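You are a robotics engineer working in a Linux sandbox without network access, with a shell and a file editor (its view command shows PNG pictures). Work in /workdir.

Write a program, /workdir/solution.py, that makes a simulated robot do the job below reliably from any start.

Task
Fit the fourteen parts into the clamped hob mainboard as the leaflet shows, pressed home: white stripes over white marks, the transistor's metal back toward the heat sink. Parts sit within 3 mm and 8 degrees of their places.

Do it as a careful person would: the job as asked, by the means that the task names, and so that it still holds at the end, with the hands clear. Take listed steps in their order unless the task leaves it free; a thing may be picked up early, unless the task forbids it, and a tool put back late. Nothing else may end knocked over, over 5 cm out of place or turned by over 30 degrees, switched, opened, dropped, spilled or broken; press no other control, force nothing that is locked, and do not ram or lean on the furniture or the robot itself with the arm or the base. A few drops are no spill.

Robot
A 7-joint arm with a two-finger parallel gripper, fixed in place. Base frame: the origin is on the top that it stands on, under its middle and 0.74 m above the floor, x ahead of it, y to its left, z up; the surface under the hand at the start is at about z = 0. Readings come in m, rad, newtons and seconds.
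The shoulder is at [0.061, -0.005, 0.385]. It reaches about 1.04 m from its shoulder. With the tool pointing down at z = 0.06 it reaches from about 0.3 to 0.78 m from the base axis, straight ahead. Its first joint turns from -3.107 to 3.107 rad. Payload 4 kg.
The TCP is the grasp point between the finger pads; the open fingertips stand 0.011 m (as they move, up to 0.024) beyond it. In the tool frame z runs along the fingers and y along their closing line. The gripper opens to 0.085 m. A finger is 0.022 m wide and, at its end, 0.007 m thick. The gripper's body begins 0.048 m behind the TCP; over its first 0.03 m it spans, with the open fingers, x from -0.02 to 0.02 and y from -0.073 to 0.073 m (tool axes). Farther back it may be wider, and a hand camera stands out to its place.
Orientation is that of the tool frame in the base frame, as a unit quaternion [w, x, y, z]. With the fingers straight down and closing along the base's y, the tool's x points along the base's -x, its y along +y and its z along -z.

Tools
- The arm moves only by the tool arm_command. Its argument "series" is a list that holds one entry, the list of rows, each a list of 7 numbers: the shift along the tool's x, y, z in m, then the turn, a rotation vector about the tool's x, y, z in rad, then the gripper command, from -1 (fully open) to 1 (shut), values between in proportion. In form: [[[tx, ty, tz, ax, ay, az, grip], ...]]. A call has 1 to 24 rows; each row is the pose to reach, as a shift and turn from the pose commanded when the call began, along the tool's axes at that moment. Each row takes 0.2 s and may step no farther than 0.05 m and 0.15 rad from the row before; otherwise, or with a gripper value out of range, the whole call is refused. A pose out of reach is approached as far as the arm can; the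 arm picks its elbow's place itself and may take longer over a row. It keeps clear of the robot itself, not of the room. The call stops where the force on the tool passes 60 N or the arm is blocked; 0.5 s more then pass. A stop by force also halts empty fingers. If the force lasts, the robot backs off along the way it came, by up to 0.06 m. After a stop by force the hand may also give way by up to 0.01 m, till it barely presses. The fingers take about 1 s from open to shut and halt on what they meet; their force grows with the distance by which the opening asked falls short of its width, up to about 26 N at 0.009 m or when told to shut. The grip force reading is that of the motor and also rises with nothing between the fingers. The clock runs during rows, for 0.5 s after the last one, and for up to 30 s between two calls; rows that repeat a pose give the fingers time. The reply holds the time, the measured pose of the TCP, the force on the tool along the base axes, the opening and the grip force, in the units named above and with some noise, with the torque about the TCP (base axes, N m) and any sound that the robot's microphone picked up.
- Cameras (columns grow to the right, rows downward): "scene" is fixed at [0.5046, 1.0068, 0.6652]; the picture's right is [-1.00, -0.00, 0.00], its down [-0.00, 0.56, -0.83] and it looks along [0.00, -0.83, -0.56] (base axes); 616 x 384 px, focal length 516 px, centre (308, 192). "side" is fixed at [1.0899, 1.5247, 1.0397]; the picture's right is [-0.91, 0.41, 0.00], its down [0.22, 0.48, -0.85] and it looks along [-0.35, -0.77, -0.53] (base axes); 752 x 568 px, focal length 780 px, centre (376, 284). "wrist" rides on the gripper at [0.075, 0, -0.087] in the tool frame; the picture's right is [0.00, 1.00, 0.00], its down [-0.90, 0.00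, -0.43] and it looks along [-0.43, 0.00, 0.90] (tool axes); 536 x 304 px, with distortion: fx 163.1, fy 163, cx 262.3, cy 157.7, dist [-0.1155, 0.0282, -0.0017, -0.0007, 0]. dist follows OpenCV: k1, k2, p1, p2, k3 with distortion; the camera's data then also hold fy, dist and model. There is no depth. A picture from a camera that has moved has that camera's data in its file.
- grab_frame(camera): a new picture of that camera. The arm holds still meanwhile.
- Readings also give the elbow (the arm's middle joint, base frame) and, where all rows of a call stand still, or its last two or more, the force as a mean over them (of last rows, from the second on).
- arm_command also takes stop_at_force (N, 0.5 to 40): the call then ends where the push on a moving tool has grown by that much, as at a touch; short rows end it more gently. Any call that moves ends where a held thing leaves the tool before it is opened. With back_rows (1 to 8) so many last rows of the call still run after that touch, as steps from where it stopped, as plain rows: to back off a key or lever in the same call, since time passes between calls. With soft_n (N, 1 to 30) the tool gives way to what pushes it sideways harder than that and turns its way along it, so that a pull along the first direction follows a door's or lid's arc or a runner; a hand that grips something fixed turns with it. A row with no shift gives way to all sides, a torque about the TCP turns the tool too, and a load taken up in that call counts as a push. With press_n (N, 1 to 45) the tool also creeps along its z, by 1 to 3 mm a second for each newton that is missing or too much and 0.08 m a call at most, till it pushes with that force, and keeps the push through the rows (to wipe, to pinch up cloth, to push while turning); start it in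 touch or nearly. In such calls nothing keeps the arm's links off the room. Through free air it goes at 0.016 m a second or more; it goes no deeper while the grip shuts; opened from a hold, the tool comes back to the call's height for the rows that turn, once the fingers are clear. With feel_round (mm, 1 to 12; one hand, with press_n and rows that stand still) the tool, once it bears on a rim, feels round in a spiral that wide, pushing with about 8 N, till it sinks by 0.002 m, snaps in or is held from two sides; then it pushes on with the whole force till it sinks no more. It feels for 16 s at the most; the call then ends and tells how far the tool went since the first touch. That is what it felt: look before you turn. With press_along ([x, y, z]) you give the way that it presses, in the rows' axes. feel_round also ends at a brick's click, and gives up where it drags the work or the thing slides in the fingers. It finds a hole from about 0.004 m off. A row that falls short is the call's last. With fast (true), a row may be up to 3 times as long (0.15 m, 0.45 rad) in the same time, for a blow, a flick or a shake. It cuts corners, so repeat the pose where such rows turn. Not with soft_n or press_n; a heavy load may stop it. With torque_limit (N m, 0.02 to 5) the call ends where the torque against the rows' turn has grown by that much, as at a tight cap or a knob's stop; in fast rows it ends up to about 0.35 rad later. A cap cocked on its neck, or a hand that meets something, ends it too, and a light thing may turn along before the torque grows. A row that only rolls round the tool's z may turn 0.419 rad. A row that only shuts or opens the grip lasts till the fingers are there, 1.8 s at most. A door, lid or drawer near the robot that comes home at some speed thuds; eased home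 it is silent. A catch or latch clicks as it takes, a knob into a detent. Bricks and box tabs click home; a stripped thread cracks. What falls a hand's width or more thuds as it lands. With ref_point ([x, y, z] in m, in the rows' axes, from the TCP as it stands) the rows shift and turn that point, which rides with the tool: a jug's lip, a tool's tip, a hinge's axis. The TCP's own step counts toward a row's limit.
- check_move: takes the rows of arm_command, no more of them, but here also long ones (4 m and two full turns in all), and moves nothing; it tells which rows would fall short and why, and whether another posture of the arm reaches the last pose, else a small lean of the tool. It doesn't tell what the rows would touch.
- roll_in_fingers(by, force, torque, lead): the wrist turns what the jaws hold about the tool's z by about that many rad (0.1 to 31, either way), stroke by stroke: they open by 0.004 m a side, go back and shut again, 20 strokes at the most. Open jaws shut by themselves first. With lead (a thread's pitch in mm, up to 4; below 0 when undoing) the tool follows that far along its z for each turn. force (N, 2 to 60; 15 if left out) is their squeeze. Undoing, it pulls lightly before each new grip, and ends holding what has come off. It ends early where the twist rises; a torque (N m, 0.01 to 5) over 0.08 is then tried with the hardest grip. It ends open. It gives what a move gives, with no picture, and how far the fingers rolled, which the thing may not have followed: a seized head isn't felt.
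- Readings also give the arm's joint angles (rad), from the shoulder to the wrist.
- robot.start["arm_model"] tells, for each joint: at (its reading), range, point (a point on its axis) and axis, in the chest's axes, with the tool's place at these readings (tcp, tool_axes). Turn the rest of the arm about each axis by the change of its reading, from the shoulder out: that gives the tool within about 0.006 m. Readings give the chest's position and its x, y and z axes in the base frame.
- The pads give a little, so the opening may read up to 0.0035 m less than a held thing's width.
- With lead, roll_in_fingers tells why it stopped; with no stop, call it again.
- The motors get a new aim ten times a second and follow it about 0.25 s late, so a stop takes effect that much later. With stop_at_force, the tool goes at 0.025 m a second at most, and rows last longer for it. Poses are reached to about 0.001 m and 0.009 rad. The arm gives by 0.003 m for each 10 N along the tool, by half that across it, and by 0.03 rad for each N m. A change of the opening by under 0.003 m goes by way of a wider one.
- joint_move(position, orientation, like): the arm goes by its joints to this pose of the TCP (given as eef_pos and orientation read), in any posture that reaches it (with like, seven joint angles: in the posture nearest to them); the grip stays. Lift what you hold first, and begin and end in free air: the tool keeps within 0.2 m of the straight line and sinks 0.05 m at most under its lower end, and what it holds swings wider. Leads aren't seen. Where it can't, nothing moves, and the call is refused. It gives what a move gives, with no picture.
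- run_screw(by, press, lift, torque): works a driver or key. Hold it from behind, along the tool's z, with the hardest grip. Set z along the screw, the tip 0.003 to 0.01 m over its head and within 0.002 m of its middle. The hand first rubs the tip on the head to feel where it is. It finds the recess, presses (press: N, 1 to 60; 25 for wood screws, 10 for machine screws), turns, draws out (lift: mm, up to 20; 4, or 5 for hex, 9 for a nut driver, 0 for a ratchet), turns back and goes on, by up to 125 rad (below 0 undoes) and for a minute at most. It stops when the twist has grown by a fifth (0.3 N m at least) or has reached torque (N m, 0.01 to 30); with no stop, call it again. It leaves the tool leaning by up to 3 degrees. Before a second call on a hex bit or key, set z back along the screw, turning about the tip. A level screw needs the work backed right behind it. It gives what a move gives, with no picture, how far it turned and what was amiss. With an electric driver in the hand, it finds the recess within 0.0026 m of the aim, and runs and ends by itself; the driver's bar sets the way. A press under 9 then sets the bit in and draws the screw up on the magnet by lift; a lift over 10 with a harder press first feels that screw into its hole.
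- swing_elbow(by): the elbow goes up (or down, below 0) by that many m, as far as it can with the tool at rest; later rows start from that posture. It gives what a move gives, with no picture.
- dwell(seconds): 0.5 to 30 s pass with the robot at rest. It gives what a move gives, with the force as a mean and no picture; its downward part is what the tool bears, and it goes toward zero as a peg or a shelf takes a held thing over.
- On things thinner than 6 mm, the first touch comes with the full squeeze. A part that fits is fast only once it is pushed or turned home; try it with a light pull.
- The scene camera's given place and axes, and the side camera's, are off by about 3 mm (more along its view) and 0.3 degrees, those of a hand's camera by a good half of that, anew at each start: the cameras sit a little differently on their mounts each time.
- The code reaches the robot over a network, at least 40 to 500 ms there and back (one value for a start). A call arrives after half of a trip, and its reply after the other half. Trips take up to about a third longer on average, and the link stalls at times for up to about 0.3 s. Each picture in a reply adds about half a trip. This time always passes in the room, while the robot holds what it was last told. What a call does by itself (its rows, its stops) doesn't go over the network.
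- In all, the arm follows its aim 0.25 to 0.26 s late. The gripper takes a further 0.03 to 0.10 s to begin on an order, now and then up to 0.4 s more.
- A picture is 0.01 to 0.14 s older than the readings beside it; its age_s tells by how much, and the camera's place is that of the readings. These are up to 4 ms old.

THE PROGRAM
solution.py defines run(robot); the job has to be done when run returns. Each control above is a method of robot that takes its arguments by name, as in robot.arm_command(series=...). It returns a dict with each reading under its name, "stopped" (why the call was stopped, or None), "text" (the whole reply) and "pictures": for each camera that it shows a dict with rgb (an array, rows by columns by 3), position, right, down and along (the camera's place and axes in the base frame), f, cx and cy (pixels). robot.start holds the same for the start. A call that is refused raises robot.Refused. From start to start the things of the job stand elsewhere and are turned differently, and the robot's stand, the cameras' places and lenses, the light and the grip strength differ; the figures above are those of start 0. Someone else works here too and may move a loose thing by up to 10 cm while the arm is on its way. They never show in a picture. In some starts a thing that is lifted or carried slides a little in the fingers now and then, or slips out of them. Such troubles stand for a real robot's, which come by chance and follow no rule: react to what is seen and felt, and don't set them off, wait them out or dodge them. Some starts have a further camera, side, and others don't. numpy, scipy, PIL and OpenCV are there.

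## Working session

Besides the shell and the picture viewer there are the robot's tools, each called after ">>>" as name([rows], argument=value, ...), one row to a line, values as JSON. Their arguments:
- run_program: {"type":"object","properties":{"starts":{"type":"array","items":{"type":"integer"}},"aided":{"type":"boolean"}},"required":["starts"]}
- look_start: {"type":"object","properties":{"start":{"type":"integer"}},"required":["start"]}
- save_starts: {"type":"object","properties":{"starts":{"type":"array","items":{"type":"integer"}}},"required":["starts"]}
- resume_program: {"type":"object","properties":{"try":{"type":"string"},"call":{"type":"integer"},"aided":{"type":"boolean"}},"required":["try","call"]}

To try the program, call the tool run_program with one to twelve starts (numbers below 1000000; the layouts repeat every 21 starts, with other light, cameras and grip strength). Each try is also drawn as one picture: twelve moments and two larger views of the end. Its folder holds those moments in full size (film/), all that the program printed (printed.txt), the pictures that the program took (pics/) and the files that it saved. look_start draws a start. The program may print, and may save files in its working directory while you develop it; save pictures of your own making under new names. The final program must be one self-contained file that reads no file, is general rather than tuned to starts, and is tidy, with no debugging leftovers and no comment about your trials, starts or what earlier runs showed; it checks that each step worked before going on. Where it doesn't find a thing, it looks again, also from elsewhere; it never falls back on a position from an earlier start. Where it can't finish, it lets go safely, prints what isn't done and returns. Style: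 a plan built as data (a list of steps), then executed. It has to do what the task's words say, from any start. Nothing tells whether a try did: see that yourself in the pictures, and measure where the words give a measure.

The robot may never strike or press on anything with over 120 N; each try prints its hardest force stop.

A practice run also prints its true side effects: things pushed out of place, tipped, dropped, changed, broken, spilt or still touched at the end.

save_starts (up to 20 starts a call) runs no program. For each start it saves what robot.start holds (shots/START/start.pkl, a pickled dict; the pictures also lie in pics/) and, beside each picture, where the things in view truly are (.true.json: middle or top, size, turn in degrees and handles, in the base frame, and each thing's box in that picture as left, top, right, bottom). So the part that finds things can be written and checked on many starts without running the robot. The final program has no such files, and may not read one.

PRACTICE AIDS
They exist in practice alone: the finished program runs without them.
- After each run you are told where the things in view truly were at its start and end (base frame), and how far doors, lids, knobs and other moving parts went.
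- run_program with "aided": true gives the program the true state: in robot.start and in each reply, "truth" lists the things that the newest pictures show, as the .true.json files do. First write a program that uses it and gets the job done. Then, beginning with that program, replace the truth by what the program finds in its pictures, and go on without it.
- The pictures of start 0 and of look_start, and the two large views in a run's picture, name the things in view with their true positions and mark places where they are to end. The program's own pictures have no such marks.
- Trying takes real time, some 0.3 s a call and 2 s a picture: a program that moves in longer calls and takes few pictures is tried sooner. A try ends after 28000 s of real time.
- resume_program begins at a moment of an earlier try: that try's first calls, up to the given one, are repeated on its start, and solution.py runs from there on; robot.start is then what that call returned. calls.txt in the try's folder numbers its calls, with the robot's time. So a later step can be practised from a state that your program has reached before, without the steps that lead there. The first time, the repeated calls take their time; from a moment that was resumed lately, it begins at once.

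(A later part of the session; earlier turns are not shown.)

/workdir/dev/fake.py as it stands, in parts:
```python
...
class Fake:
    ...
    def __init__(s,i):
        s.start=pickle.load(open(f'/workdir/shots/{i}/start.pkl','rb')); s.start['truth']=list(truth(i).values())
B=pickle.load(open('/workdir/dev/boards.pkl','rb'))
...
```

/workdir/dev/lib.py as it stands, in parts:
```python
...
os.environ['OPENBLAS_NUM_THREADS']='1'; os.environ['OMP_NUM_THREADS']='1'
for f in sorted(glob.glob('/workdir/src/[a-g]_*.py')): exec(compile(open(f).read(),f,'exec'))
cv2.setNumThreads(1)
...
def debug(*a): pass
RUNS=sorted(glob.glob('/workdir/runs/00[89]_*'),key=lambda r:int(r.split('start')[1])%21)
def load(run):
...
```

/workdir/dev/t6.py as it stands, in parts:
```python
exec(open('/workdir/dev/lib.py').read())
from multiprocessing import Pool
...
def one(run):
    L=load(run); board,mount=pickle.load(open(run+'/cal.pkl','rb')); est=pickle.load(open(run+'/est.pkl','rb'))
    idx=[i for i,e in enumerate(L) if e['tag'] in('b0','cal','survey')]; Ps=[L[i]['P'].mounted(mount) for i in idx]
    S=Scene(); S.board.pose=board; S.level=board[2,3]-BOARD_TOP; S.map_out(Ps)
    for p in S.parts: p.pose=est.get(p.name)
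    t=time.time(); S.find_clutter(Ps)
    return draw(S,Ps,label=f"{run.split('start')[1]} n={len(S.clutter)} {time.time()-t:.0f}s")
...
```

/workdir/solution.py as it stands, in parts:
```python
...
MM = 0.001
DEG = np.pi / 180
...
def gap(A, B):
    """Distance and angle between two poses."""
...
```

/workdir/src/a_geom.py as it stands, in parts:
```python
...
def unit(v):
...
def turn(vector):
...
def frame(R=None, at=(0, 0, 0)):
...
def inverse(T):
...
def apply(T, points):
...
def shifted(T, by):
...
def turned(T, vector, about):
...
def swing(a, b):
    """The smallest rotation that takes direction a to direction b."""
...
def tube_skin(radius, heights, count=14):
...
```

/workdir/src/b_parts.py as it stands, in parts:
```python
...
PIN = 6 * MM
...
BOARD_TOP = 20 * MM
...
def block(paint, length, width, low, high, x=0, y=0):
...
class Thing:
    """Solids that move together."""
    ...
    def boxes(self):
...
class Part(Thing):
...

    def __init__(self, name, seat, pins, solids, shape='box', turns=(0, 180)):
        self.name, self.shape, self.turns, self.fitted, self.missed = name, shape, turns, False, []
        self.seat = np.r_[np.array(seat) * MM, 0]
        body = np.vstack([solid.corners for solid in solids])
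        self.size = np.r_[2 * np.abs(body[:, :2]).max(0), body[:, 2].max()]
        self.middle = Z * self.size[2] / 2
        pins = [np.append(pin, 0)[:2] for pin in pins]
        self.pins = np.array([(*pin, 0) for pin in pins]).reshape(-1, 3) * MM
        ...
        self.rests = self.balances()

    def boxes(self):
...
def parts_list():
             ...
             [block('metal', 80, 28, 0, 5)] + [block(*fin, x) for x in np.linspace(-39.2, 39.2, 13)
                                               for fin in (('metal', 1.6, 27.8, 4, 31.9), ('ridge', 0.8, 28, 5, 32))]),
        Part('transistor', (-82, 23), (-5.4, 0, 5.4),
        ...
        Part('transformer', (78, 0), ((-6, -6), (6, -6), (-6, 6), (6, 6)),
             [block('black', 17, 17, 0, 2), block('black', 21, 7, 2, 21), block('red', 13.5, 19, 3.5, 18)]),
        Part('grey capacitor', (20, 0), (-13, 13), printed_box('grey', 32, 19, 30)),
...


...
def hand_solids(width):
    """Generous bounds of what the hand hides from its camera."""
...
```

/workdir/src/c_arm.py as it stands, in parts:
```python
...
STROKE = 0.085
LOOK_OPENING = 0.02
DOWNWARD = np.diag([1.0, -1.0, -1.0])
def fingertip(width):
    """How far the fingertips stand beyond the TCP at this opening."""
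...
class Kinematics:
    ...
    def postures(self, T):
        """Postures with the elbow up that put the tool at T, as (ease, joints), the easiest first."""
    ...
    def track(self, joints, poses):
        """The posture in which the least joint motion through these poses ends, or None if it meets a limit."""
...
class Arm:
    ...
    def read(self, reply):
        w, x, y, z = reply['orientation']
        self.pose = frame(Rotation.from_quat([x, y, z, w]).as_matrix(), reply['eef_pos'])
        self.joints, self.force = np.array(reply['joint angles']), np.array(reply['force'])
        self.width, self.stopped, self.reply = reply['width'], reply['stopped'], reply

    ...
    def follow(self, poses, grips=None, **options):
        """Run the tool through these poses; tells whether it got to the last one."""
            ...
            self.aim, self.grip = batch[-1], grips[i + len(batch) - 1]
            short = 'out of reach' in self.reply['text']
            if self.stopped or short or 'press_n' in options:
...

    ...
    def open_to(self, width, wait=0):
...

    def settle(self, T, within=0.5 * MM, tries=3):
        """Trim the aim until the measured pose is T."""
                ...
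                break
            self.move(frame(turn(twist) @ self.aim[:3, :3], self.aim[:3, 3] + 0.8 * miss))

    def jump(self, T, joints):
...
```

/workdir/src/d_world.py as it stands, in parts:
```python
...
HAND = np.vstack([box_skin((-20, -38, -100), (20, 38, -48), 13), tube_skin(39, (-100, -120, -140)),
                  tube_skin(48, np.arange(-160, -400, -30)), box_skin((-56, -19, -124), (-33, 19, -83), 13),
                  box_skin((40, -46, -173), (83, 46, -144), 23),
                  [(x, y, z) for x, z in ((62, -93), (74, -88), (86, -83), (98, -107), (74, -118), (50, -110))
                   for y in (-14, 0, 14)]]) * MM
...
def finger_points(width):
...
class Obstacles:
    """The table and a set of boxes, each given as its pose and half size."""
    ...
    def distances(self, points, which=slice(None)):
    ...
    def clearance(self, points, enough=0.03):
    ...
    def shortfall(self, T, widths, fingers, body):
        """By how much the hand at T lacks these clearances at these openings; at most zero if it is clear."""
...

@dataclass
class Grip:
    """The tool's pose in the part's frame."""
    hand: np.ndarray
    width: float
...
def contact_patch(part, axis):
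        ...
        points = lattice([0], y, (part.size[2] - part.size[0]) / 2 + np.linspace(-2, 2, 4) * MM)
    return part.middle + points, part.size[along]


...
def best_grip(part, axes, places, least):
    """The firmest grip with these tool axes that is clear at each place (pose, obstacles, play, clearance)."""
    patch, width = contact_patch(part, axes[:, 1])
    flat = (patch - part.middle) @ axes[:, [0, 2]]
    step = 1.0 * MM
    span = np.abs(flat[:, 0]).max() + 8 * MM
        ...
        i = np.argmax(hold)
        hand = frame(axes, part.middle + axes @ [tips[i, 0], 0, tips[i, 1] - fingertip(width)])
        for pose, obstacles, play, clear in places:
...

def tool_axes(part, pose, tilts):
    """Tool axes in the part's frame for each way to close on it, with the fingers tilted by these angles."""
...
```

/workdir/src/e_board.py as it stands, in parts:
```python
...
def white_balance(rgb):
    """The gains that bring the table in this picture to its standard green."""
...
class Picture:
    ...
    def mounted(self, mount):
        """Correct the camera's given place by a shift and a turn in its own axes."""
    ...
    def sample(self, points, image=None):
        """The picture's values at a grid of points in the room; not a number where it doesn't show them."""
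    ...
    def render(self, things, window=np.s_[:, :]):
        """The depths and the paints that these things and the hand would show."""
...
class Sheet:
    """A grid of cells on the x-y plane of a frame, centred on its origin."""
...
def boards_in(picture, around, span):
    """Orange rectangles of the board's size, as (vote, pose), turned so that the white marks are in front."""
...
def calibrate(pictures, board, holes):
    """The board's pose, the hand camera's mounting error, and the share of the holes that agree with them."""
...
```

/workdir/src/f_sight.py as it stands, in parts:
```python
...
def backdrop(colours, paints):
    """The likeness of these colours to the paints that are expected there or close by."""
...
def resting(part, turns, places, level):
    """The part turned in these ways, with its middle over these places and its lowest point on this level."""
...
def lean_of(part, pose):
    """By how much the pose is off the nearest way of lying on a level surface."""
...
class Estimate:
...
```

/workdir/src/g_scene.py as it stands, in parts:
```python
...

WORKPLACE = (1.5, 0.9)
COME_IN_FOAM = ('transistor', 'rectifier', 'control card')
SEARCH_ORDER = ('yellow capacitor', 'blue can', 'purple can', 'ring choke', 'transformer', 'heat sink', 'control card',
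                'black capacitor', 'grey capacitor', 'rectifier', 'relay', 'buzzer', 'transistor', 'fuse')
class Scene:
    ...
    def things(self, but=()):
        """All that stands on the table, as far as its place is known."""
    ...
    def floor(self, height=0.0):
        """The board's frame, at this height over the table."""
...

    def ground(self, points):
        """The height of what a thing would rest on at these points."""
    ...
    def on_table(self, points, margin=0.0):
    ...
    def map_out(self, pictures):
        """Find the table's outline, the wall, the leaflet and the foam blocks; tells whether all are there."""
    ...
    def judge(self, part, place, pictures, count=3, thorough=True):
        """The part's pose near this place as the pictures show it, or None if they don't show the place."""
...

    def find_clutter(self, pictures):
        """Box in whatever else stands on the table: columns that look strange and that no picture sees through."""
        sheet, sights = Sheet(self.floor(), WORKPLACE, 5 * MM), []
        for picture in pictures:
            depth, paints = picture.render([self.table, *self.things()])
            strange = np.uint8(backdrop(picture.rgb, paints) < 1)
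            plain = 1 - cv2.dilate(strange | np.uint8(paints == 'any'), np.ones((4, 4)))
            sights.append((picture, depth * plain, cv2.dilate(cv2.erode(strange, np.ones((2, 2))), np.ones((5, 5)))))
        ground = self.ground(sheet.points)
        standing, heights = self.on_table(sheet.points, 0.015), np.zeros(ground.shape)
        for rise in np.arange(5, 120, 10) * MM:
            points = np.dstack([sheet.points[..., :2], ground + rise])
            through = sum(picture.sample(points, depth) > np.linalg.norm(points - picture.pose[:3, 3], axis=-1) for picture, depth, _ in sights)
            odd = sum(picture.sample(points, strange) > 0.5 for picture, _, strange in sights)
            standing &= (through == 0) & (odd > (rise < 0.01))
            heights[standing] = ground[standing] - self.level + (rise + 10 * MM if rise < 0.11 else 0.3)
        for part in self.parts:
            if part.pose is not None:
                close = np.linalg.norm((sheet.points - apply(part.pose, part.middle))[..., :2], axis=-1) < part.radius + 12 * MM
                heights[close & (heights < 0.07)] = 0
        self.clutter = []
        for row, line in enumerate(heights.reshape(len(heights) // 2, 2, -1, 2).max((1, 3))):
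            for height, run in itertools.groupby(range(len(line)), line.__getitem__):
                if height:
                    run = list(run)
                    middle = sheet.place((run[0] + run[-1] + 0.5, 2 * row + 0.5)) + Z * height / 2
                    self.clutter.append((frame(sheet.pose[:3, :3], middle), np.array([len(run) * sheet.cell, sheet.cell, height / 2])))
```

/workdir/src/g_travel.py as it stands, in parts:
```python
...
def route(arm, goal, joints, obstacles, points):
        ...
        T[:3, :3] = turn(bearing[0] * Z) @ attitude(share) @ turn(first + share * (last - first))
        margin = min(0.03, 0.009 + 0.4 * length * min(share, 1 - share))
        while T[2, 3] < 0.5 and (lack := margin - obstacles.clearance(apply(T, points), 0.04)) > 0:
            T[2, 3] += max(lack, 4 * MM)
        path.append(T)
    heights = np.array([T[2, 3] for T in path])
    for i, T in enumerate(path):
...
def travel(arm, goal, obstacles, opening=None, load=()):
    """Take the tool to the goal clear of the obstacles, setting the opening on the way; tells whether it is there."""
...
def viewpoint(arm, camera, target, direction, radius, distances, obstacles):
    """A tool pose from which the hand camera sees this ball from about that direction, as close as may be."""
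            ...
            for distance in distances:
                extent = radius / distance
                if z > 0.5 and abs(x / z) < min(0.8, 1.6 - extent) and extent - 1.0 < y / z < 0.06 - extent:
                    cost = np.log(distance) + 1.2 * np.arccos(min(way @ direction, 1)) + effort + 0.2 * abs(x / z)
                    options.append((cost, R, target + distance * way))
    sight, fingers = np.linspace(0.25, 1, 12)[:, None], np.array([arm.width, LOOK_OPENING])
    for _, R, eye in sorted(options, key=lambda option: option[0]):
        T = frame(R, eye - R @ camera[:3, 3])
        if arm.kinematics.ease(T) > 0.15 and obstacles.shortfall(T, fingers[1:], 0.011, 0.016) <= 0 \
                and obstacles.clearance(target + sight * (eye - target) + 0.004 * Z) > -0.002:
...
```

View /workdir/v/a.png

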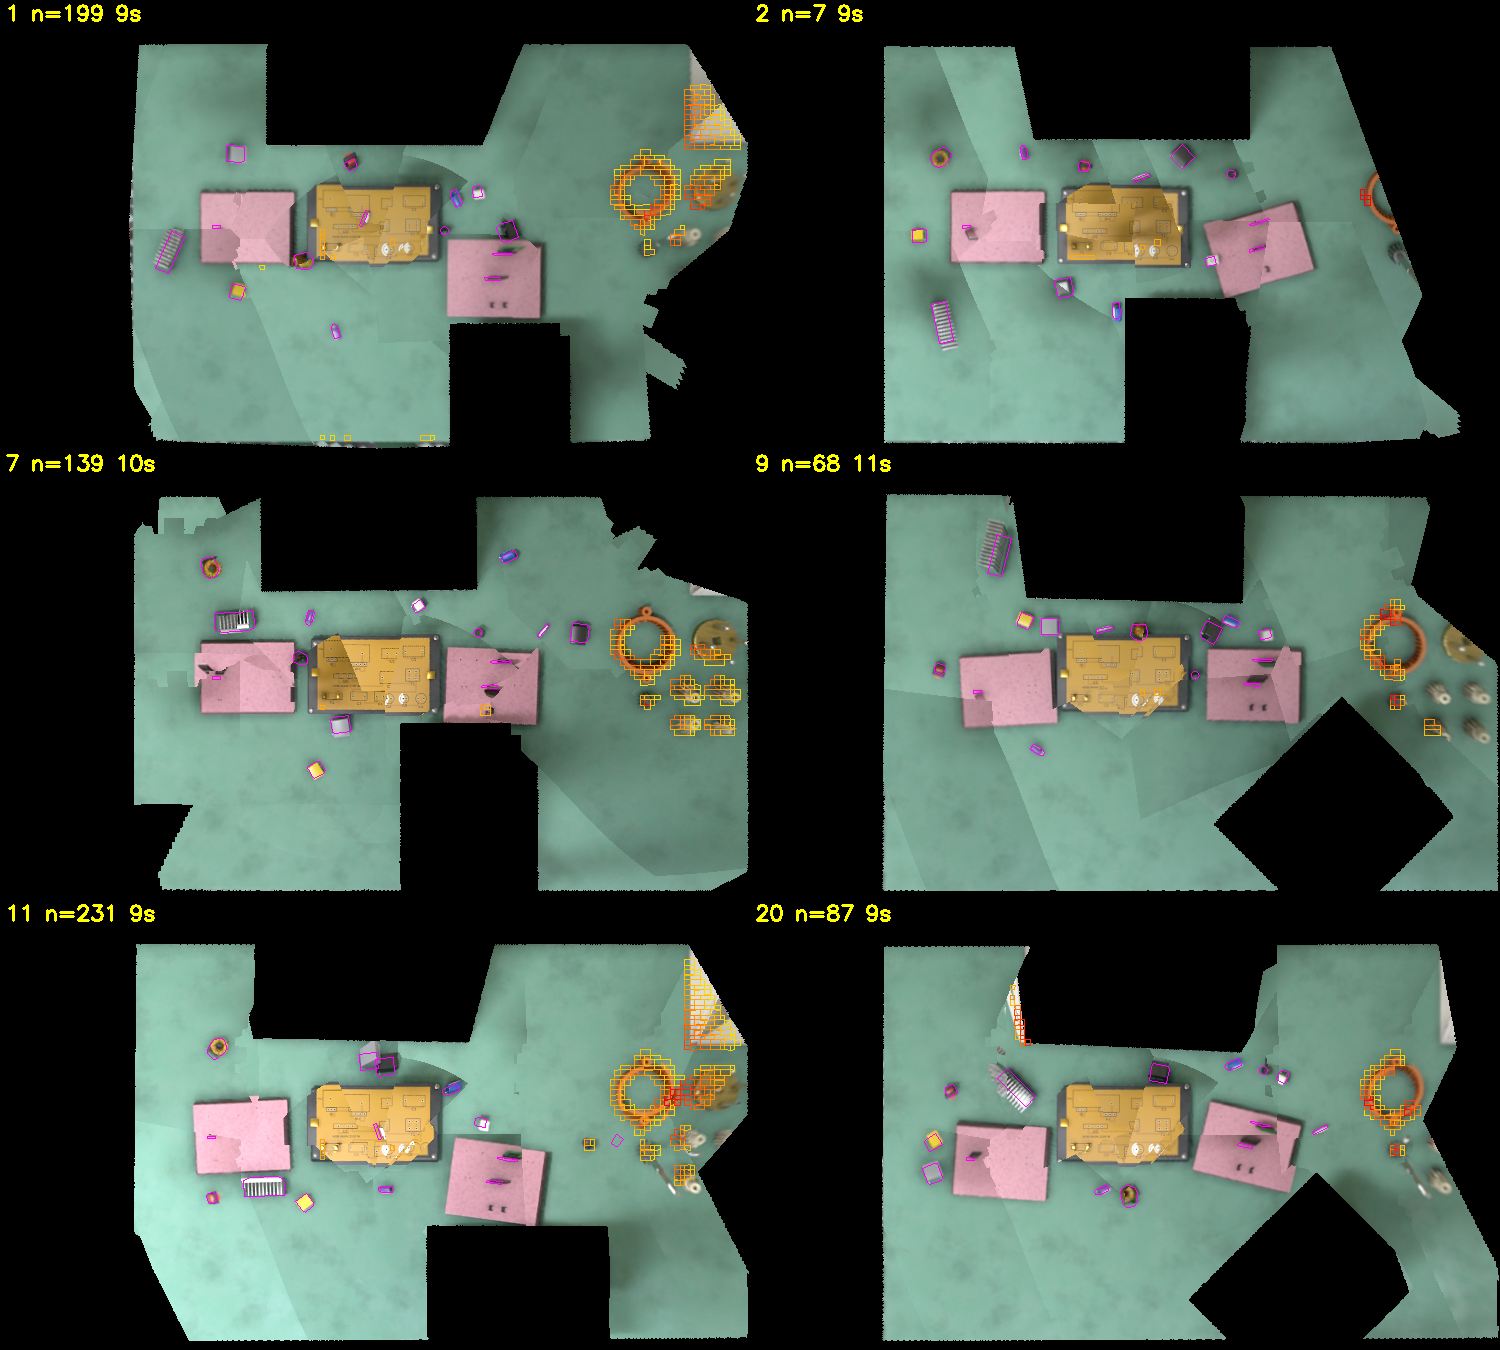

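```bash
cd /workdir && python3 - <<'E'
p='src/g_scene.py'; s=open(p).read()
a=s.index("    def find_clutter(self")
s=s[:a]+'''    def find_clutter(self, pictures):
        """Box in whatever else stands about: columns that look strange and that no picture sees through."""
        sheet, sights = Sheet(self.floor(), WORKPLACE, 5 * MM), []
        for picture in pictures:
            depth, paints = picture.render([self.table, *self.things()])
            strange = np.uint8(backdrop(picture.rgb, paints) < 1)
            plain = 1 - cv2.dilate(strange | np.uint8(paints == 'any'), np.ones((4, 4)))
            sights.append((picture, depth * plain, cv2.dilate(cv2.erode(strange, np.ones((2, 2))), np.ones((5, 5)))))
        ground = self.ground(sheet.points)
        known = Obstacles([box for thing in self.things(self.foams) for box in thing.boxes()], 0)
        room = np.array([known.distances(row).min(0) for row in np.dstack([sheet.points[..., :2], ground + 5 * MM])])
        standing, heights = self.on_table(sheet.points, 0.03) & (room > 12 * MM), np.zeros(ground.shape)
        for rise in np.arange(5, 120, 10) * MM:
            points = np.dstack([sheet.points[..., :2], ground + rise])
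            through = sum(picture.sample(points, depth) > np.linalg.norm(points - picture.pose[:3, 3], axis=-1)
                          for picture, depth, _ in sights)
            odd = sum(picture.sample(points, strange) > 0.5 for picture, _, strange in sights)
            standing &= (through == 0) & (odd > (rise < 0.01))
            heights[standing] = ground[standing] - self.level + (rise + 10 * MM if rise < 0.11 else 0.3)
        raised = cv2.erode(np.uint8(ground > self.level), np.ones((5, 5))) > 0
        bare = cv2.erode(np.uint8(ground == self.level), np.ones((5, 5))) > 0
        _, labels, stats, _ = cv2.connectedComponentsWithStats(np.uint8(bare & (heights > 0)))
        heights = np.where((labels > 0) & (stats[labels, cv2.CC_STAT_AREA] > 4), np.maximum(heights, UNSEEN_HEIGHT), heights * raised)
        self.clutter = []
        for row, line in enumerate(heights.reshape(len(heights) // 2, 2, -1, 2).max((1, 3))):
            for height, run in itertools.groupby(range(len(line)), line.__getitem__):
                if height:
                    run = list(run)
                    middle = sheet.place((run[0] + run[-1] + 0.5, 2 * row + 0.5)) + Z * height / 2
                    self.clutter.append((frame(sheet.pose[:3, :3], middle), np.array([len(run) * sheet.cell, sheet.cell, height / 2])))
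'''
s=s.replace("WORKPLACE = (1.5, 0.9)\n","WORKPLACE = (1.5, 0.9)\nUNSEEN_HEIGHT = 0.09  # a thin, shiny top doesn't show, so unknown things count as this tall\n")
s=s.replace('''    def ground(self, points):''','''    def seats(self, part):
        return [self.board.pose @ frame(turn(angle * DEG * Z), part.seat) for angle in part.turns]

    def loose_near(self, pose, part, within):
        """The other loose parts that come this close to the part at this pose, the nearest first."""
        box = Obstacles([(pose @ frame(at=part.middle), part.size / 2)], 0)
        others = [(box.distances(apply(other.pose, other.skin)).min(), other) for other in self.parts
                  if other is not part and other.pose is not None and not other.fitted]
        return [other for room, other in sorted(others, key=lambda item: item[0]) if room < within]

    def ground(self, points):''')
open(p,'w').write(s)

p='src/d_world.py'; s=open(p).read()
s=s.replace('''

@dataclass
class Grip:''','''
    def above(self, T, points, margin):
        """The pose raised until these points of the tool have this much room."""
        while T[2, 3] < 0.5 and (lack := margin - self.clearance(apply(T, points), margin + 0.01)) > 0:
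            T = shifted(T, Z * max(lack, 2 * MM))
        return T


@dataclass
class Grip:''')
s=s.replace('''    return part.middle + points, part.size[along]
''','''    if along == 2:
        return part.middle - Z * PIN / 2 + points, part.size[2] + PIN
    return part.middle + points, part.size[along]
''')
s=s.replace("hand = frame(axes, part.middle + axes @ [tips[i, 0], 0, tips[i, 1] - fingertip(width)])","hand = frame(axes, part.middle + axes @ [tips[i, 0], across, tips[i, 1] - fingertip(width)])")
s=s.replace("    flat = (patch - part.middle) @ axes[:, [0, 2]]\n","    flat, across = (patch - part.middle) @ axes[:, [0, 2]], (patch[0] - part.middle) @ axes[:, 1]\n")
open(p,'w').write(s)

p='src/g_travel.py'; s=open(p).read()
s=s.replace('''        margin = min(0.03, 0.009 + 0.4 * length * min(share, 1 - share))
        while T[2, 3] < 0.5 and (lack := margin - obstacles.clearance(apply(T, points), 0.04)) > 0:
            T[2, 3] += max(lack, 4 * MM)
        path.append(T)
''','''        path.append(obstacles.above(T, points, min(0.03, 0.009 + 0.4 * length * min(share, 1 - share))))
''')
s=s.replace('''                extent = radius / distance
                if z > 0.5 and abs(x / z) < min(0.8, 1.6 - extent) and extent - 1.0 < y / z < 0.06 - extent:
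''','''                extent = np.arctan(radius / distance)
                if z > 0.5 and abs(np.arctan(x / z)) < min(0.67, 1 - extent) and extent - 0.8 < np.arctan(y / z) < 0.1 - extent:
''')
s=s.replace("    sight, fingers = np.linspace(0.25, 1, 12)[:, None], np.array([arm.width, LOOK_OPENING])\n","    sight = np.linspace(0.25, 1, 12)[:, None]\n")
s=s.replace("obstacles.shortfall(T, fingers[1:], 0.011, 0.016)","obstacles.shortfall(T, [LOOK_OPENING], 0.014, 0.018)")
open(p,'w').write(s)
E
cat > src/h_plan.py <<'E'


# ---------------------------------------------------------------- planning a part's next move

PLAY = 4 * MM
TIGHT_PLAY = 2 * MM
OVER_CLIPS = 10.2 * MM
BARE_TABLE = Obstacles([], 0.0)


@dataclass
class Move:
    """A grip, the room that the fingers get on each side before they shut, and where the part goes."""
    score: float
    grip: Grip
    play: float
    goal: np.ndarray


class Planner:
    def __init__(self, scene, kinematics, part):
        self.scene, self.kinematics, self.part, self.obstacles = scene, kinematics, part, scene.obstacles([part])

    def ease(self, pose, axes):
        """How well the arm reaches the part at this pose with these tool axes, and the place above it."""
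        tool = pose @ frame(axes, self.part.middle - 0.015 * axes[:, 2])
        return min(self.kinematics.ease(tool), self.kinematics.ease(shifted(tool, 0.06 * Z)))

    def doubt(self, axes):
        """A grip like one that has failed is tried last."""
        return 2.5 * sum(np.trace(axes.T @ other) > 2.85 for other in self.part.failed)

    def fittings(self, pose, around, reachable=True):
        """Moves from this pose straight to the seat, the best first."""
        part, options, moves = self.part, [], []
        for axes, _ in tool_axes(part, pose, (0,) if part.shape == 'rod' else (0, 15, -15, 30, -30, 45, -50, -56, -61)):
            upright = 1 if part.shape == 'rod' else -axes[2, 2]
            for seat in self.scene.seats(part) if upright > np.cos(46 * DEG) and abs(axes[2, 1]) < 0.5 or part.shape == 'rod' else ():
                if part.shape == 'rod':
                    seat = shifted(seat, Z * OVER_CLIPS) @ turned(frame(), X * np.arctan2(pose[2, 1], pose[2, 2]), part.middle)
                ease = min(self.ease(seat, axes), self.ease(pose, axes) if reachable else 1)
                if ease > 0.05:
                    options.append((3 * ease + 7 * upright - self.doubt(axes), axes, seat))
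        for score, axes, seat in sorted(options, key=lambda option: -option[0]):
            if len(moves) < 6:
                grip = best_grip(part, axes, [(pose, around, PLAY, 1.5 * MM), (seat, self.obstacles, TIGHT_PLAY, 0.6 * MM)], 1.5 * MM)
                moves += [Move(score + grip.hold - 2 * (grip.width > 0.06), grip, PLAY, seat)] if grip else []
        return sorted(moves, key=lambda move: -move.score)

    def ways_to_rest(self, axis, on_side):
        """The part's directions that may point up when fingers closing along this axis set it down."""
        part, up = self.part, self.part.pose[2, :3]
        if part.shape == 'rod':
            return [unit(up * (0, 1, 1))]
        if part.shape == 'can':
            sides = tube_skin(1, [0], 8) if abs(axis[2]) > 0.5 else [np.cross(Z, axis), np.cross(axis, Z)]
        else:
            sides = [Y, -Y] + [X, -X] * int(part.shape == 'box' and abs(up[0]) > 0.6)
        ends = [-Z] * int(part.shape == 'can' or up[2] < -0.6) + [Z] * int(part.stands and up[2] > 0.6)
        return [way for way in [*sides, *ends * (not on_side)] if abs(way @ axis) < 0.1]

    def spots(self):
        """Free places on the table, the best first."""
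        points = Sheet(self.scene.floor(), (0.96, 0.66), 0.03).points.reshape(-1, 3)
        room = self.obstacles.distances(points + 0.01 * Z).min(0) - self.part.radius
        reach = np.linalg.norm(points[:, :2] - self.kinematics.shoulder[:2], axis=1)
        cost = (np.linalg.norm(points - self.scene.board.pose[:3, 3], axis=1) + 0.3 * np.linalg.norm(points - self.part.pose[:3, 3], axis=1)
                - 6 * np.minimum(room, 0.05) + 2 * np.maximum(np.abs(reach - 0.5) - 0.1, 0))
        order = np.argsort(cost)
        return points[order][(self.scene.on_table(points, 0.1) & (room > 0.015))[order]][:40]

    def setting_down(self, grip, rest, exits):
        """The best pose on a free spot for this way of resting, from which one of the exits can be taken."""
        def room(pose, grip):
            return self.obstacles.shortfall(shifted(pose @ grip.hand, 3 * MM * Z), [min(grip.width + 0.02, STROKE)], 3 * MM, 6 * MM) <= 0

        found = []
        for number, spot in enumerate(self.spots()):
            for yaw in np.arange(0, 360, 30) * DEG:
                pose = frame(turn(yaw * Z), spot) @ rest
                ease = self.ease(pose, grip.hand[:3, :3])
                if ease > 0.15 and room(pose, grip):
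                    turning = gap(pose, self.part.pose)[1]
                    onward = [move.score + 5 * after for move in exits[:4]
                              if (after := self.ease(pose, move.grip.hand[:3, :3])) > 0.15 and room(pose, move.grip)]
                    if onward or not exits:
                        found.append((3 * ease + max(onward, default=0) - 0.15 * turning - 0.03 * number, pose))
            if found and number >= 9:
                break
        return max(found, key=lambda item: item[0])[1] if found else None

    def staging(self, on_side=False):
        """The best move that sets the part down elsewhere, so that it can be fitted from there."""
        part, options, exits = self.part, [], {}
        for axes, tilt in tool_axes(part, part.pose, (0, 15, -15, 30, -30, 42, -42, -50, -58)):
            ease = self.ease(part.pose, axes)
            for up in self.ways_to_rest(axes[:, 1], on_side) if ease > 0 else ():
                lean = np.arccos(np.clip(-axes[:, 2] @ up, -1, 1))
                if lean < 59 * DEG:
                    rest, key = resting(part, swing(up, Z)[None], np.zeros(3), 0)[0], tuple(up.round(1))
                    if key not in exits:
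                        exits[key] = self.fittings(rest, BARE_TABLE, False)
                    worth = 0.5 * exits[key][0].score if exits[key] else -3
                    score = worth + 3 * ease - (tilt * DEG) ** 2 - lean ** 2 - 2.5 * abs(axes[2, 1]) - self.doubt(axes)
                    options.append((score, axes, rest, exits[key]))
        options.sort(key=lambda option: -option[0])
        for play, clear, least in ((PLAY, 1.5 * MM, 1.5 * MM), (TIGHT_PLAY, 0.7 * MM, 0.8 * MM), (MM, -0.7 * MM, 0.6 * MM)):
            grips = []
            for score, axes, rest, onward in options:
                if len(grips) < 8:
                    grip = best_grip(part, axes, [(part.pose, self.obstacles, play, clear), (rest, BARE_TABLE, PLAY, MM)], least)
                    grips += [(score + 0.7 * grip.hold - 2 * (grip.width > 0.06), grip, rest, onward)] if grip else []
            for score, grip, rest, onward in sorted(grips, key=lambda item: -item[0]):
                goal = self.setting_down(grip, rest, onward)
                if goal is not None:
                    return Move(score, grip, play, goal)
        return None
E
cat > src/i_job.py <<'E'


# ---------------------------------------------------------------- the job

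CLOSE = (0.065, 0.08, 0.1, 0.125, 0.16, 0.2, 0.26)
STIFFNESS = 2300
ATTEMPTS = 10


class Trouble(Exception):
    pass


class Job:
    def __init__(self, robot):
        self.robot, self.arm, self.scene = robot, Arm(robot), Scene()
        self.gains, self.mount, self.overview, self.surveys = np.ones(3), np.zeros(6), [], 0
        self.camera = inverse(self.arm.pose) @ Picture(robot.start['pictures']['wrist'], self.gains).pose

    # ---- looking

    def picture(self, balance=False):
        data = self.robot.grab_frame(camera='wrist')['pictures']['wrist']
        self.gains = white_balance(data['rgb']) if balance else self.gains
        return Picture(data, self.gains, Thing(hand_solids(self.arm.width), self.arm.pose)).mounted(self.mount)

    def look(self, target, direction, radius, distances, cover=0.0, balance=False):
        """A picture of this place in a list, or none; all that is lower than the cover counts as in the way."""
        obstacles = self.scene.obstacles()
        obstacles.table += cover
        goal = viewpoint(self.arm, self.camera, target, unit(direction), radius, distances, obstacles)
        if goal is None:
            debug('NO VIEW', target, direction)
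            return []
        if not travel(self.arm, goal, obstacles, LOOK_OPENING):
            debug('NO TRAVEL', target, direction, self.arm.stopped)
            self.arm.rise(0.03)
            return []
        return [self.picture(balance)]

    def find_board(self):
        scene, arm = self.scene, self.arm
        data = self.robot.start['pictures']['scene']
        guesses = [pose[:3, 3] for vote, pose in boards_in(Picture(data, white_balance(data['rgb'])), (0.1, 0), 1.6) if vote > 0.55]
        guesses += [arm.kinematics.pose([azimuth, 0.38, 0, 0, 0, 0])[:3, 3] for azimuth in (0, -0.8, -1.6, 0.8, 1.6)]
        arm.rise(max(0, 0.34 - arm.aim[2, 3]))
        for place in guesses:
            for picture in self.look(place, Z, 0.13, (0.45,), 0.28, balance=True):
                vote, pose = boards_in(picture, place, 0.8)[0]
                debug('board', round(vote, 2), pose[:3, 3])
                if vote > 0.6:
                    scene.board.pose = pose
                    scene.tall.append(Thing([block('any', 3000, 100, 0, 900, y=300)], scene.floor()))
                    return
        raise Trouble('the board is not to be seen')

    def map_table(self):
        """From high up, find the leaflet, the wall and the foam blocks."""
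        self.overview = []
        for places in (((-0.42, 0.05), (0, 0), (0.42, 0.05)), ((0.3, -0.15), (-0.3, -0.15), (-0.5, 0.1))):
            for u, v in places:
                self.overview += self.look(apply(self.scene.floor(), (u, v, 0)), Z, 0.13, (0.42, 0.48), 0.28)
            if self.overview and self.scene.map_out(self.overview):
                return
        if len(self.scene.tall) < 3:
            raise Trouble('the table is not to be seen')

    def measure_board(self):
        """Find the board's exact place and the camera's mounting error from the holes."""
        scene, holes = self.scene, np.vstack([part.pins + part.seat for part in self.scene.parts])
        for swerve in (0, 1.0, 2.0):
            pictures = self.look(scene.board.pose[:3, 3], Z, 0.09, (0.22, 0.26, 0.3), 0.05)
            for vote, pose in boards_in(pictures[0], scene.board.pose[:3, 3], 0.4)[:1] if pictures else ():
                scene.board.pose = pose if vote > 0.6 else scene.board.pose
            for u, way in ((-0.05, -0.35 * Y), (0.05, 0.4 * X), (0.03, -0.4 * Y), (-0.03, -0.4 * X)):
                direction = scene.board.pose[:3, :3] @ (Z + turn(swerve * Z) @ way)
                pictures += self.look(apply(scene.board.pose, (u, 0, 0)), direction, 0.065, (0.14, 0.17, 0.21), 0.05)
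            if len(pictures) > 2:
                board, mount, share = calibrate(pictures, scene.board.pose, holes)
                debug('CAL', board[:3, 3], mount * 1000, share)
                if share > 0.45:
                    scene.board.pose, scene.level, self.mount = board, board[2, 3] - BOARD_TOP, mount
                    return
        raise Trouble("the board's holes are not to be seen")

    def survey(self):
        """Look the table over and find all loose parts anew."""
        scene, pictures = self.scene, []
        if self.surveys:
            self.map_table()
        du, dv, lower = ((0, 0, 0), (0.05, 0.04, 0.04), (-0.05, -0.04, 0.04))[self.surveys % 3]
        self.surveys += 1
        for u, v in ((-0.14, -0.16), (-0.4, -0.16), (-0.4, 0.16), (-0.14, 0.08), (0.14, 0.08), (0.4, 0.16), (0.42, -0.08), (0.14, -0.12)):
            place = apply(scene.floor(), (u + du, v + dv, 0.01))
            pictures += self.look(place, Z, 0.07, np.array([0.21, 0.26, 0.33]) - lower, UNSEEN_HEIGHT * (self.surveys == 1))
        for foam in scene.foams:
            front = turn(0.5 * np.sign(du) * Z) @ -scene.board.pose[:3, 1]
            pictures += self.look(foam.pose[:3, 3], Z + 0.9 * front, 0.07, (0.16, 0.2, 0.25), 0.05)
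        scene.map_out([picture.mounted(self.mount) for picture in self.overview] + pictures)
        for part in scene.parts:
            part.pose = part.pose if part.fitted else None
        scene.spot(pictures)
        scene.find_clutter(pictures)
        debug('SURVEY', self.arm.reply['time'], len(pictures), [part.name for part in scene.parts if part.pose is None], len(scene.clutter))

    def inspect(self, part):
        """Find the part's exact pose from close by, and correct those of its neighbours."""
        scene, pictures, guess = self.scene, [], None
        if part.pose is None:
            self.survey()
        if part.pose is None:
            raise Trouble('it is not to be seen')
        side = unit(part.pose[:3, 1 if part.shape != 'rod' and abs(part.pose[2, 2]) > 0.7 else 2] * (1, 1, 0))
        side = np.cross(Z, part.pose[:3, 0]) if part.shape == 'rod' else side
        for directions in ((Z, side, -side), (np.cross(Z, side), np.cross(side, Z))):
            for direction in directions:
                pictures += self.look(apply(part.pose, part.middle), direction + 0.8 * Z, part.radius, CLOSE)
            for _ in range(2):
                place = apply(part.pose, part.middle)
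                guess = scene.judge(part, place, pictures, 5)
                if guess is None or guess.fit < 0.12:
                    break
                part.pose = guess.pose
                if np.linalg.norm(apply(part.pose, part.middle) - place) < 8 * MM:
                    break
            debug('inspect', part.name, len(pictures), guess and (round(guess.fit, 2), round(guess.match, 2), round(guess.lead, 3), guess.leaning, pose_text(scene, part, guess.pose)))
            if guess is None or guess.fit < 0.12 or guess.match > 0.4 and guess.lead > part.lead and len(pictures) > 2:
                break
        if guess is None or guess.fit < 0.2 or guess.match < 0.25:
            part.missed.append(apply(part.pose, part.middle))
            part.pose = None
            raise Trouble('it is not where it seemed to be')
        for other in scene.loose_near(part.pose, part, 0.06):
            better = scene.judge(other, apply(other.pose, other.middle), pictures, 3)
            other.pose = better.pose if better and better.fit > 0.3 else other.pose
        return guess

    # ---- handling

    def approach(self, goal, obstacles, opening=None, load=()):
        """Bring the tool to rest straight above the goal, clear of everything."""
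        arm = self.arm
        points = np.vstack([HAND, finger_points(opening or arm.width), np.reshape(load, (-1, 3))])
        hover = obstacles.above(goal, points, 10 * MM)
        if not travel(arm, hover, obstacles, opening, load):
            raise Trouble(arm.stopped or 'the arm finds no way there')
        arm.settle(hover, MM)
        return hover[2, 3] - goal[2, 3]

    def lower(self, height, force):
        """Go straight down to this height of the tool or to a touch; tells whether it touched."""
        arm = self.arm
        return not arm.move(shifted(arm.aim, Z * (height - arm.pose[2, 3])), step=4 * MM, rest=0, stop_at_force=force)

    def pick(self, part, move):
        """Take the part up; gives its pose in the tool's frame."""
        arm, grip, goal = self.arm, move.grip, part.pose @ move.grip.hand
        opening = min(grip.width + 2 * move.play, STROKE)
        rise = self.approach(goal, self.scene.obstacles(), opening)
        match = self.scene.match(part, part.pose, [self.picture()])
        debug('hover', match, arm.width, opening)
        if match is not None and match < 0.05:
            part.pose = None
            raise Trouble('it has been moved')
        self.lower(goal[2, 3] + 2 * MM, 3)
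        if arm.pose[2, 3] > goal[2, 3] + 4 * MM:
            debug('early', (arm.pose[:3, 3] - goal[:3, 3]) * 1000, arm.force)
            arm.rise(rise)
            raise Trouble('the fingers met something')
        if not arm.stopped:
            arm.settle(goal, tries=2, stop_at_force=3)
        debug('grasp', (arm.pose[:3, 3] - goal[:3, 3]) * 1000, arm.force, arm.stopped)
        arm.open_to(0, wait=1)
        off = goal[:3, :3].T @ (arm.pose[:3, 3] - goal[:3, 3])
        debug('shut', arm.width, grip.width, off * 1000, arm.force)
        if not -3.5 * MM - PIN * abs(grip.hand[2, 1]) < arm.width - grip.width < 3 * MM:
            arm.open_to(max(opening, arm.width + 4 * MM))
            arm.rise(rise)
            raise Trouble('the fingers did not shut on it as they should')
        self.width = arm.width
        arm.rise(rise)
        return inverse(grip.hand @ frame(at=off * (1, 0, 1)))

    def carry(self, part, held, pose):
        """Bring the held part to rest above this pose; gives the tool's pose for it, and the height above that."""
        self.check_hold(part)
        goal = pose @ inverse(held)
        try:
            return goal, self.approach(goal, self.scene.obstacles([part]), load=apply(held, part.skin))
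        finally:
            self.check_hold(part)

    def check_hold(self, part):
        if self.arm.width < 1.5 * MM:
            part.pose = None
            self.arm.open_to(LOOK_OPENING)
            raise Trouble('it slipped out of the fingers')

    def let_go(self, play, rise):
        arm = self.arm
        for _ in range(3):
            if arm.force[2] > 2:
                arm.move(shifted(arm.aim, Z * arm.force[2] / STIFFNESS))
        arm.aim = arm.pose
        arm.open_to(min(arm.width + 2 * play + MM, STROKE))
        arm.rise(rise)

    def set_down(self, part, held, pose):
        goal, rise = self.carry(part, held, pose)
        touched = self.lower(goal[2, 3] + 2 * MM, 2) or self.arm.move(shifted(self.arm.aim, -12 * MM * Z), step=MM, rest=0, stop_at_force=2)
        debug('down', (self.arm.pose[:3, 3] - goal[:3, 3]) * 1000, self.arm.force, self.arm.stopped)
        part.pose = self.arm.pose @ held
        self.let_go(PLAY, rise)

    def press(self, force, rows=7, **options):
        """Push straight down; tells whether something snapped home."""
        arm = self.arm
        arm.follow([arm.aim] * rows, press_n=force, press_along=(-arm.aim[2, :3]).tolist(), **options)
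        return 'snap' in str(arm.reply.get('heard'))

    def plug_in(self, part, held, seat):
        """Feel the pins into their holes and press the part home."""
        arm = self.arm
        home, rise = self.carry(part, held, seat)

        def height():
            debug('   at', (seat[:3, :3].T @ (arm.pose[:3, 3] - home[:3, 3]) * 1000).round(1), (seat[:3, :3].T @ arm.force).round(1), arm.width, arm.reply.get('heard'), arm.reply['text'].split('time:')[0][:150])
            return arm.pose[2, 3] - home[2, 3]

        snapped = False
        if not self.lower(home[2, 3] + PIN + 3 * MM, 3):
            arm.settle(shifted(home, Z * (PIN + 3 * MM)), 0.4 * MM, stop_at_force=3)
            height()
            arm.move(shifted(arm.aim, -Z * (PIN + 3 * MM)), step=MM, rest=0, stop_at_force=2.5)
        if height() < PIN + 5 * MM:
            snapped = self.press(10)
            if not snapped and height() > 3.5 * MM:
                snapped = self.press(12, 3, feel_round=4)
            for force in (16, 22):
                if not snapped and height() < 4.5 * MM:
                    snapped = self.press(force)
        height()
        if not snapped:
            arm.rise(rise + max(arm.force[2], 0) / STIFFNESS)
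            raise Trouble('it did not snap home')
        self.press(14, 3)
        part.pose, part.fitted = seat, True
        self.let_go(TIGHT_PLAY, rise)

    def clip_in(self, part, held, over):
        """Lay the fuse on its clips and press it in with the shut fingertips."""
        arm, scene = self.arm, self.scene
        goal, rise = self.carry(part, held, over)
        if not self.lower(goal[2, 3] + 4 * MM, 3):
            arm.settle(shifted(goal, 4 * MM * Z), 0.4 * MM)
            arm.move(shifted(arm.aim, -8 * MM * Z), step=MM, rest=0, stop_at_force=2)
        debug('on clips', (arm.pose[:3, 3] - goal[:3, 3]) * 1000, arm.force)
        part.pose = shifted(over, -2 * MM * Z)
        self.let_go(TIGHT_PLAY, rise)
        seat = shifted(scene.seats(part)[0], 2 * MM * Z)
        presses = [seat @ frame(turn(yaw * DEG * Z) @ DOWNWARD, Z * (part.size[2] + fingertip(0))) for yaw in (90, -90)]
        home = max(presses, key=lambda T: arm.kinematics.ease(T) - 0.05 * gap(T, arm.aim)[1])
        arm.open_to(0)
        rise = self.approach(home, scene.obstacles())
        arm.settle(shifted(home, rise * Z), 0.4 * MM)
        self.lower(home[2, 3], 2.5)
        debug('fuse touch', (arm.pose[:3, 3] - home[:3, 3]) * 1000, arm.force)
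        for force in (10, 18, 28):
            if not part.fitted:
                part.fitted = self.press(force)
                debug('fuse press', (arm.pose[:3, 3] - home[:3, 3]) * 1000, arm.force, arm.reply.get('heard'))
        arm.rise(rise + max(arm.force[2], 0) / STIFFNESS)
        part.pose = seat if part.fitted else None
        if not part.fitted:
            raise Trouble('it did not snap into its clips')

    def transfer(self, part, move, finish):
        """Pick the part up and finish with it; if that fails, it goes back to where it was."""
        origin = part.pose
        debug('move', part.name, finish.__name__, round(move.score, 1), round(move.grip.hold, 1), move.grip.width, move.play, (move.grip.hand[:3, :3]).round(1)[:, 1:].T.tolist(), pose_text(self.scene, part, move.goal))
        part.failed.append(move.grip.hand[:3, :3])
        held = self.pick(part, move)
        try:
            finish(part, held, move.goal)
        except Trouble:
            if self.arm.grip == 1 and self.arm.width > 1.5 * MM:
                self.set_down(part, held, origin)
            raise
        part.failed.pop()

    def set_aside(self, part, on_side=False):
        move = Planner(self.scene, self.arm.kinematics, part).staging(on_side)
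        if move:
            self.transfer(part, move, self.set_down)
        return move is not None

    def advance(self, part):
        """Bring the part one move nearer to being fitted."""
        scene = self.scene
        for other in scene.loose_near(scene.seats(part)[0], part, 14 * MM)[:1]:
            self.inspect(other)
            if other in scene.loose_near(scene.seats(part)[0], part, 14 * MM) and self.set_aside(other):
                return
        guess = self.inspect(part)
        blind = part.shape == 'can' and part.pose[2, 2] > 0.9 and guess.lead < 0.02
        planner = Planner(scene, self.arm.kinematics, part)
        moves = [] if guess.leaning or blind else planner.fittings(part.pose, planner.obstacles)
        if moves:
            return self.transfer(part, moves[0], self.clip_in if part.shape == 'rod' else self.plug_in)
        if self.set_aside(part, blind):
            return
        for other in scene.loose_near(part.pose, part, 0.05) + scene.loose_near(scene.seats(part)[0], part, 0.05):
            self.inspect(other)
            if self.set_aside(other):
                return
        part.pose = None
        raise Trouble('the fingers find no hold on it')

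    def fit(self, name):
        part = next(part for part in self.scene.parts if part.name == name)
        for _ in range(ATTEMPTS):
            debug('=====', name, self.arm.reply['time'])
            try:
                self.advance(part)
            except Trouble as trouble:
                print(f'{name}: {trouble}; trying again')
                debug('TROUBLE', trouble)
            if part.fitted:
                return
        raise Trouble(f'the {name} is not fitted')

    def withdraw(self):
        self.arm.rise(max(0, 0.16 - self.arm.aim[2, 3]))


def run(robot):
    job = Job(robot)
    plan = [(job.find_board,), (job.map_table,), (job.measure_board,), (job.survey,),
            *[(job.fit, part.name) for part in job.scene.parts]]
    for action, *arguments in plan:
        try:
            action(*arguments)
        except Trouble as trouble:
            print(f'Not done: {trouble}')
            if action != job.fit:
                break
    job.withdraw()
    print('Not fitted:', [part.name for part in job.scene.parts if not part.fitted])
E
python3 - <<'E'
p='/workdir/src/b_parts.py'; s=open(p).read()
s=s.replace("shape='box', turns=(0, 180)):","shape='box', turns=(0, 180), stands=False):")
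s=s.replace("self.name, self.shape, self.turns, self.fitted, self.missed = name, shape, turns, False, []","self.name, self.shape, self.turns, self.stands = name, shape, turns, stands\n        self.fitted, self.missed, self.failed = False, [], []\n        self.lead = 0.03 if turns == (0,) else 0.008")
s=s.replace("('ridge', 0.8, 28, 5, 32))]),","('ridge', 0.8, 28, 5, 32))], stands=True),")
s=s.replace("block('red', 13.5, 19, 3.5, 18)]),","block('red', 13.5, 19, 3.5, 18)], stands=True),")
open(p,'w').write(s)
p='/workdir/src/c_arm.py'; s=open(p).read()
s=s.replace('''    def settle(self, T, within=0.5 * MM, tries=3):''','''    def rise(self, height):
        """Go straight up, also past a stop."""
        goal = shifted(self.aim, Z * height)
        if height > 0 and not self.move(goal, step=0.008 if height < 0.07 else 0.03, rest=0):
            self.move(shifted(self.aim, Z * max(goal[2, 3] - self.aim[2, 3], 0)), step=0.008, rest=0)

    def settle(self, T, within=0.5 * MM, tries=3, **options):''')
s=s.replace("            self.move(frame(turn(twist) @ self.aim[:3, :3], self.aim[:3, 3] + 0.8 * miss))\n","            if not self.move(frame(turn(twist) @ self.aim[:3, :3], self.aim[:3, 3] + 0.8 * miss), **options):\n                break\n")
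open(p,'w').write(s)
p='/workdir/dev/lib.py'; s=open(p).read()
s=s.replace("src/[a-g]_*.py","src/[a-z]_*.py")
s+='''
exec(''.join(l for l in open('/workdir/dev/dbg.py') if l.startswith('def pose_text')))
'''
open(p,'w').write(s)
E
cat >> dev/dbg.py <<'E'
def pose_text(scene,part,T): L=inverse(scene.floor())@T; return 'at %s up %s yaw %d'%((apply(L,part.middle)*1000).round(1).tolist(),L[2,:3].round(2).tolist(),np.arctan2(L[1,0],L[0,0])/DEG)
E
cat > dev/fk.py <<'E'
exec(open('/workdir/dev/lib.py').read())
from multiprocessing import Pool
class Fake:
    class Refused(Exception): pass
    def __init__(s,i):
        s.start=pickle.load(open(f'/workdir/shots/{i}/start.pkl','rb')); s.kin=Kinematics(s.start); s.q=np.array(s.start['joint angles'])
        w,x,y,z=s.start['orientation']; s.T=frame(Rotation.from_quat([x,y,z,w]).as_matrix(),s.start['eef_pos']); s.w=0.085; s.block=0; s.t=0; s.n=dict(jump=0,elbow=0)
    def reply(s,**k):
        x,y,z,w=Rotation.from_matrix(s.T[:3,:3]).as_quat()
        return dict(dict(time=round(s.t),eef_pos=s.T[:3,3].tolist(),orientation=[w,x,y,z],force=[0,0,0],width=s.w,stopped=None,text='',**{'joint angles':s.q}),**k)
    def arm_command(s,series,**o):
        T0=s.T; last=np.eye(4); assert 1<=len(series[0])<=24
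        for r in series[0]:
            S=frame(turn(r[3:6]),r[:3]); d,a=gap(last,S); assert d<=0.05 and a<=0.15,(d,a); last=S
            q=s.kin.track(s.q,[T0@S]); s.t+=0.2
            if q is None: s.n['short']=s.n.get('short',0)+1; return s.reply(text='out of reach')
            s.q=q; s.T=T0@S; s.w=max((1-r[6])/2*STROKE,s.block if r[6]==1 else 0)
            if r[6]<1: s.block=0
        s.t+=0.8
        if 'press_n' in o: s.T=shifted(s.T,-0.0*Z); return s.reply(heard='snap')
        return s.reply()
    def swing_elbow(s,by):
        s.n['elbow']+=1; P=s.kin.postures(s.T)
        if P:
            q=min(P,key=lambda p:np.abs(p[1]-s.q)[4:].max()*2-p[0])[1]
            if np.abs(q-s.q).max()<1.5: s.q=q
        return s.reply()
    def joint_move(s,position,orientation,like):
        w,x,y,z=orientation; s.T=frame(Rotation.from_quat([x,y,z,w]).as_matrix(),position); s.q=np.array(like); s.n['jump']+=1; return s.reply()
def one(run):
    global debug,print
    log=[]; debug=lambda *a: log.append(a); print=lambda *a: log.append(('P',)+a)
    n=int(run.split('start')[1]); F=Fake(n); J=Job(F); S=J.scene
    try: st=pickle.load(open(run+'/scene.pkl','rb'))
    except Exception: st=None
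    board,mount=pickle.load(open(run+'/cal.pkl','rb')); est=pickle.load(open(run+'/est.pkl','rb'))
    S.board.pose=board; S.level=board[2,3]-BOARD_TOP
    for p in S.parts: p.pose=est.get(p.name)
    if st is None:
        L=load(run); Ps=[e['P'].mounted(mount) for e in L if e['tag'] in('b0','cal','survey')]; S.map_out(Ps); S.find_clutter(Ps)
        pickle.dump((S.table,S.foams,S.tall,S.clutter),open(run+'/scene.pkl','wb'))
    else: S.table,S.foams,S.tall,S.clutter=st
    def inspect(p):
        return Estimate(p.pose,1,1,0.0 if p.name=='buzzer' else 0.1,lean_of(p,p.pose)>6*DEG)
    J.inspect=inspect; J.picture=lambda *a:None; S.match=lambda *a:1
    pk=J.pick
    def pick(p,m):
        J.arm.open_to(0.02); F.block=0
        oo=J.arm.open_to
        def ot(w,wait=0):
            if w==0: F.block=m.grip.width
            oo(w,wait)
        J.arm.open_to=ot
        try: return pk(p,m)
        finally: J.arm.open_to=oo
    J.pick=pick
    sd=J.set_down
    def set_down(p,h,pose): sd(p,h,pose); p.pose=pose; J.arm.rise(0.012)
    J.set_down=set_down
    out=[]
    for p in S.parts:
        if p.pose is None: out.append(p.name+':-'); continue
        t=time.time(); k=len(log); keep=p.pose
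        for i in range(4):
            try: J.advance(p)
            except Trouble as e:
                log.append(('T',str(e)))
                if p.pose is None: break
            if p.fitted: break
        if not p.fitted: p.pose=S.seats(p)[0]; p.fitted=True; log.append(('T','FAILED '+pose_text(S,p,keep)))
        d=''
        for a in log[k:]:
            if a[0]=='move': d+=('' if a[1]==p.name else a[1])+('s' if a[2]=='set_down' else 'F')+('%.1f'%a[4])+('t%d'%(a[6]*1000) if a[6]<PLAY else '')+('z' if abs(a[7][0][2])>0.5 else '')+' '
            if a[0]=='T': d+='<'+a[1]+'>'
        out.append(f'{p.name[:5]}:{d.strip()}'+(f'({time.time()-t:.0f}s)' if time.time()-t>25 else ''))
    pickle.dump(log,open(f'v/fk{n}.pkl','wb'))
    return f'{n%21} {F.n} '+' | '.join(out)
runs=RUNS if sys.argv[1]=='all' else [r for r in RUNS if r.split('start')[1] in sys.argv[1].split(',')]
with Pool(2) as pool:
    for o in pool.imap(one,runs): sys.stdout.write(o+'\n'); sys.stdout.flush()
E
time python3 dev/fk.py 21,1,2,3
```

```text
0 {'jump': 0, 'elbow': 0} heat :s3.9 F3.7 | trans:F2.2 | recti:F2.4 | black:s4.0 F3.3 | ring :F2.6 | trans:F4.2 | grey :F3.4 | contr:F4.0 | relay:F2.9 | yello:s3.9 F2.6 | fuse:F4.1 | buzze:s2.0 s3.5 s3.5 s3.5 <FAILED at [134.8, 116.2, 13.0] up [0.0, 0.0, 1.0] yaw 119> | purpl:s3.1z F1.4 | blue :s4.1 F1.6
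1 {'jump': 0, 'elbow': 0} heat :fuses4.1 F4.3 | trans:F3.5 | recti:F2.4 | black:s1.2 F2.0 | ring :s2.9 F1.1 | trans:F4.2 | grey :s4.0 F3.4 | contr:F4.0 | relay:s3.8 F2.1 | yello:F2.6 | fuse:F4.1 | buzze:s1.4 s3.5 s3.5 s3.5 <FAILED at [139.7, -11.1, 13.0] up [0.0, 0.0, 1.0] yaw -50> | purpl:s3.1z F1.6 | blue :s3.4z F1.4
2 {'jump': 3, 'elbow': 7, 'short': 3} heat :F4.3 | trans:F3.5 | recti:F3.4 | black:s4.0 F3.3 | ring :F2.6 | trans:F4.1 | grey :F3.4 | contr:F4.0 | relay:F3.8 | yello:s3.9 F2.6 <the fingers met something>F2.5 <it did not snap home>F2.6 <the fingers met something><FAILED at [-414.1, -21.5, 6.5] up [0.0, 1.0, 0.0] yaw -89> | fuse:F3.5 | buzze:s2.0 s3.5 s3.5 s3.5 <FAILED at [213.0, 101.5, 13.0] up [0.0, 0.0, 1.0] yaw -89> | purpl:s3.1z F1.6 | blue :s2.6z F2.2
3 {'jump': 0, 'elbow': 0} heat :fuses4.1 F4.3 | trans:F2.2 | recti:F2.3 | black:F3.2 | ring :F2.4 | trans:F4.2 | grey :F3.1 | contr:F3.9 | relay:s3.7 F2.9 | yello:s3.8 F2.6 | fuse:F4.1 | buzze:s3.5z s3.5 s3.5 s3.5 <FAILED at [143.5, 48.2, 7.5] up [-0.31, 0.95, 0.02] yaw 172> | purpl:s3.0z F1.4 | blue :F1.1
real	2m18.494s
user	4m4.876s
sys	0m5.887s
```

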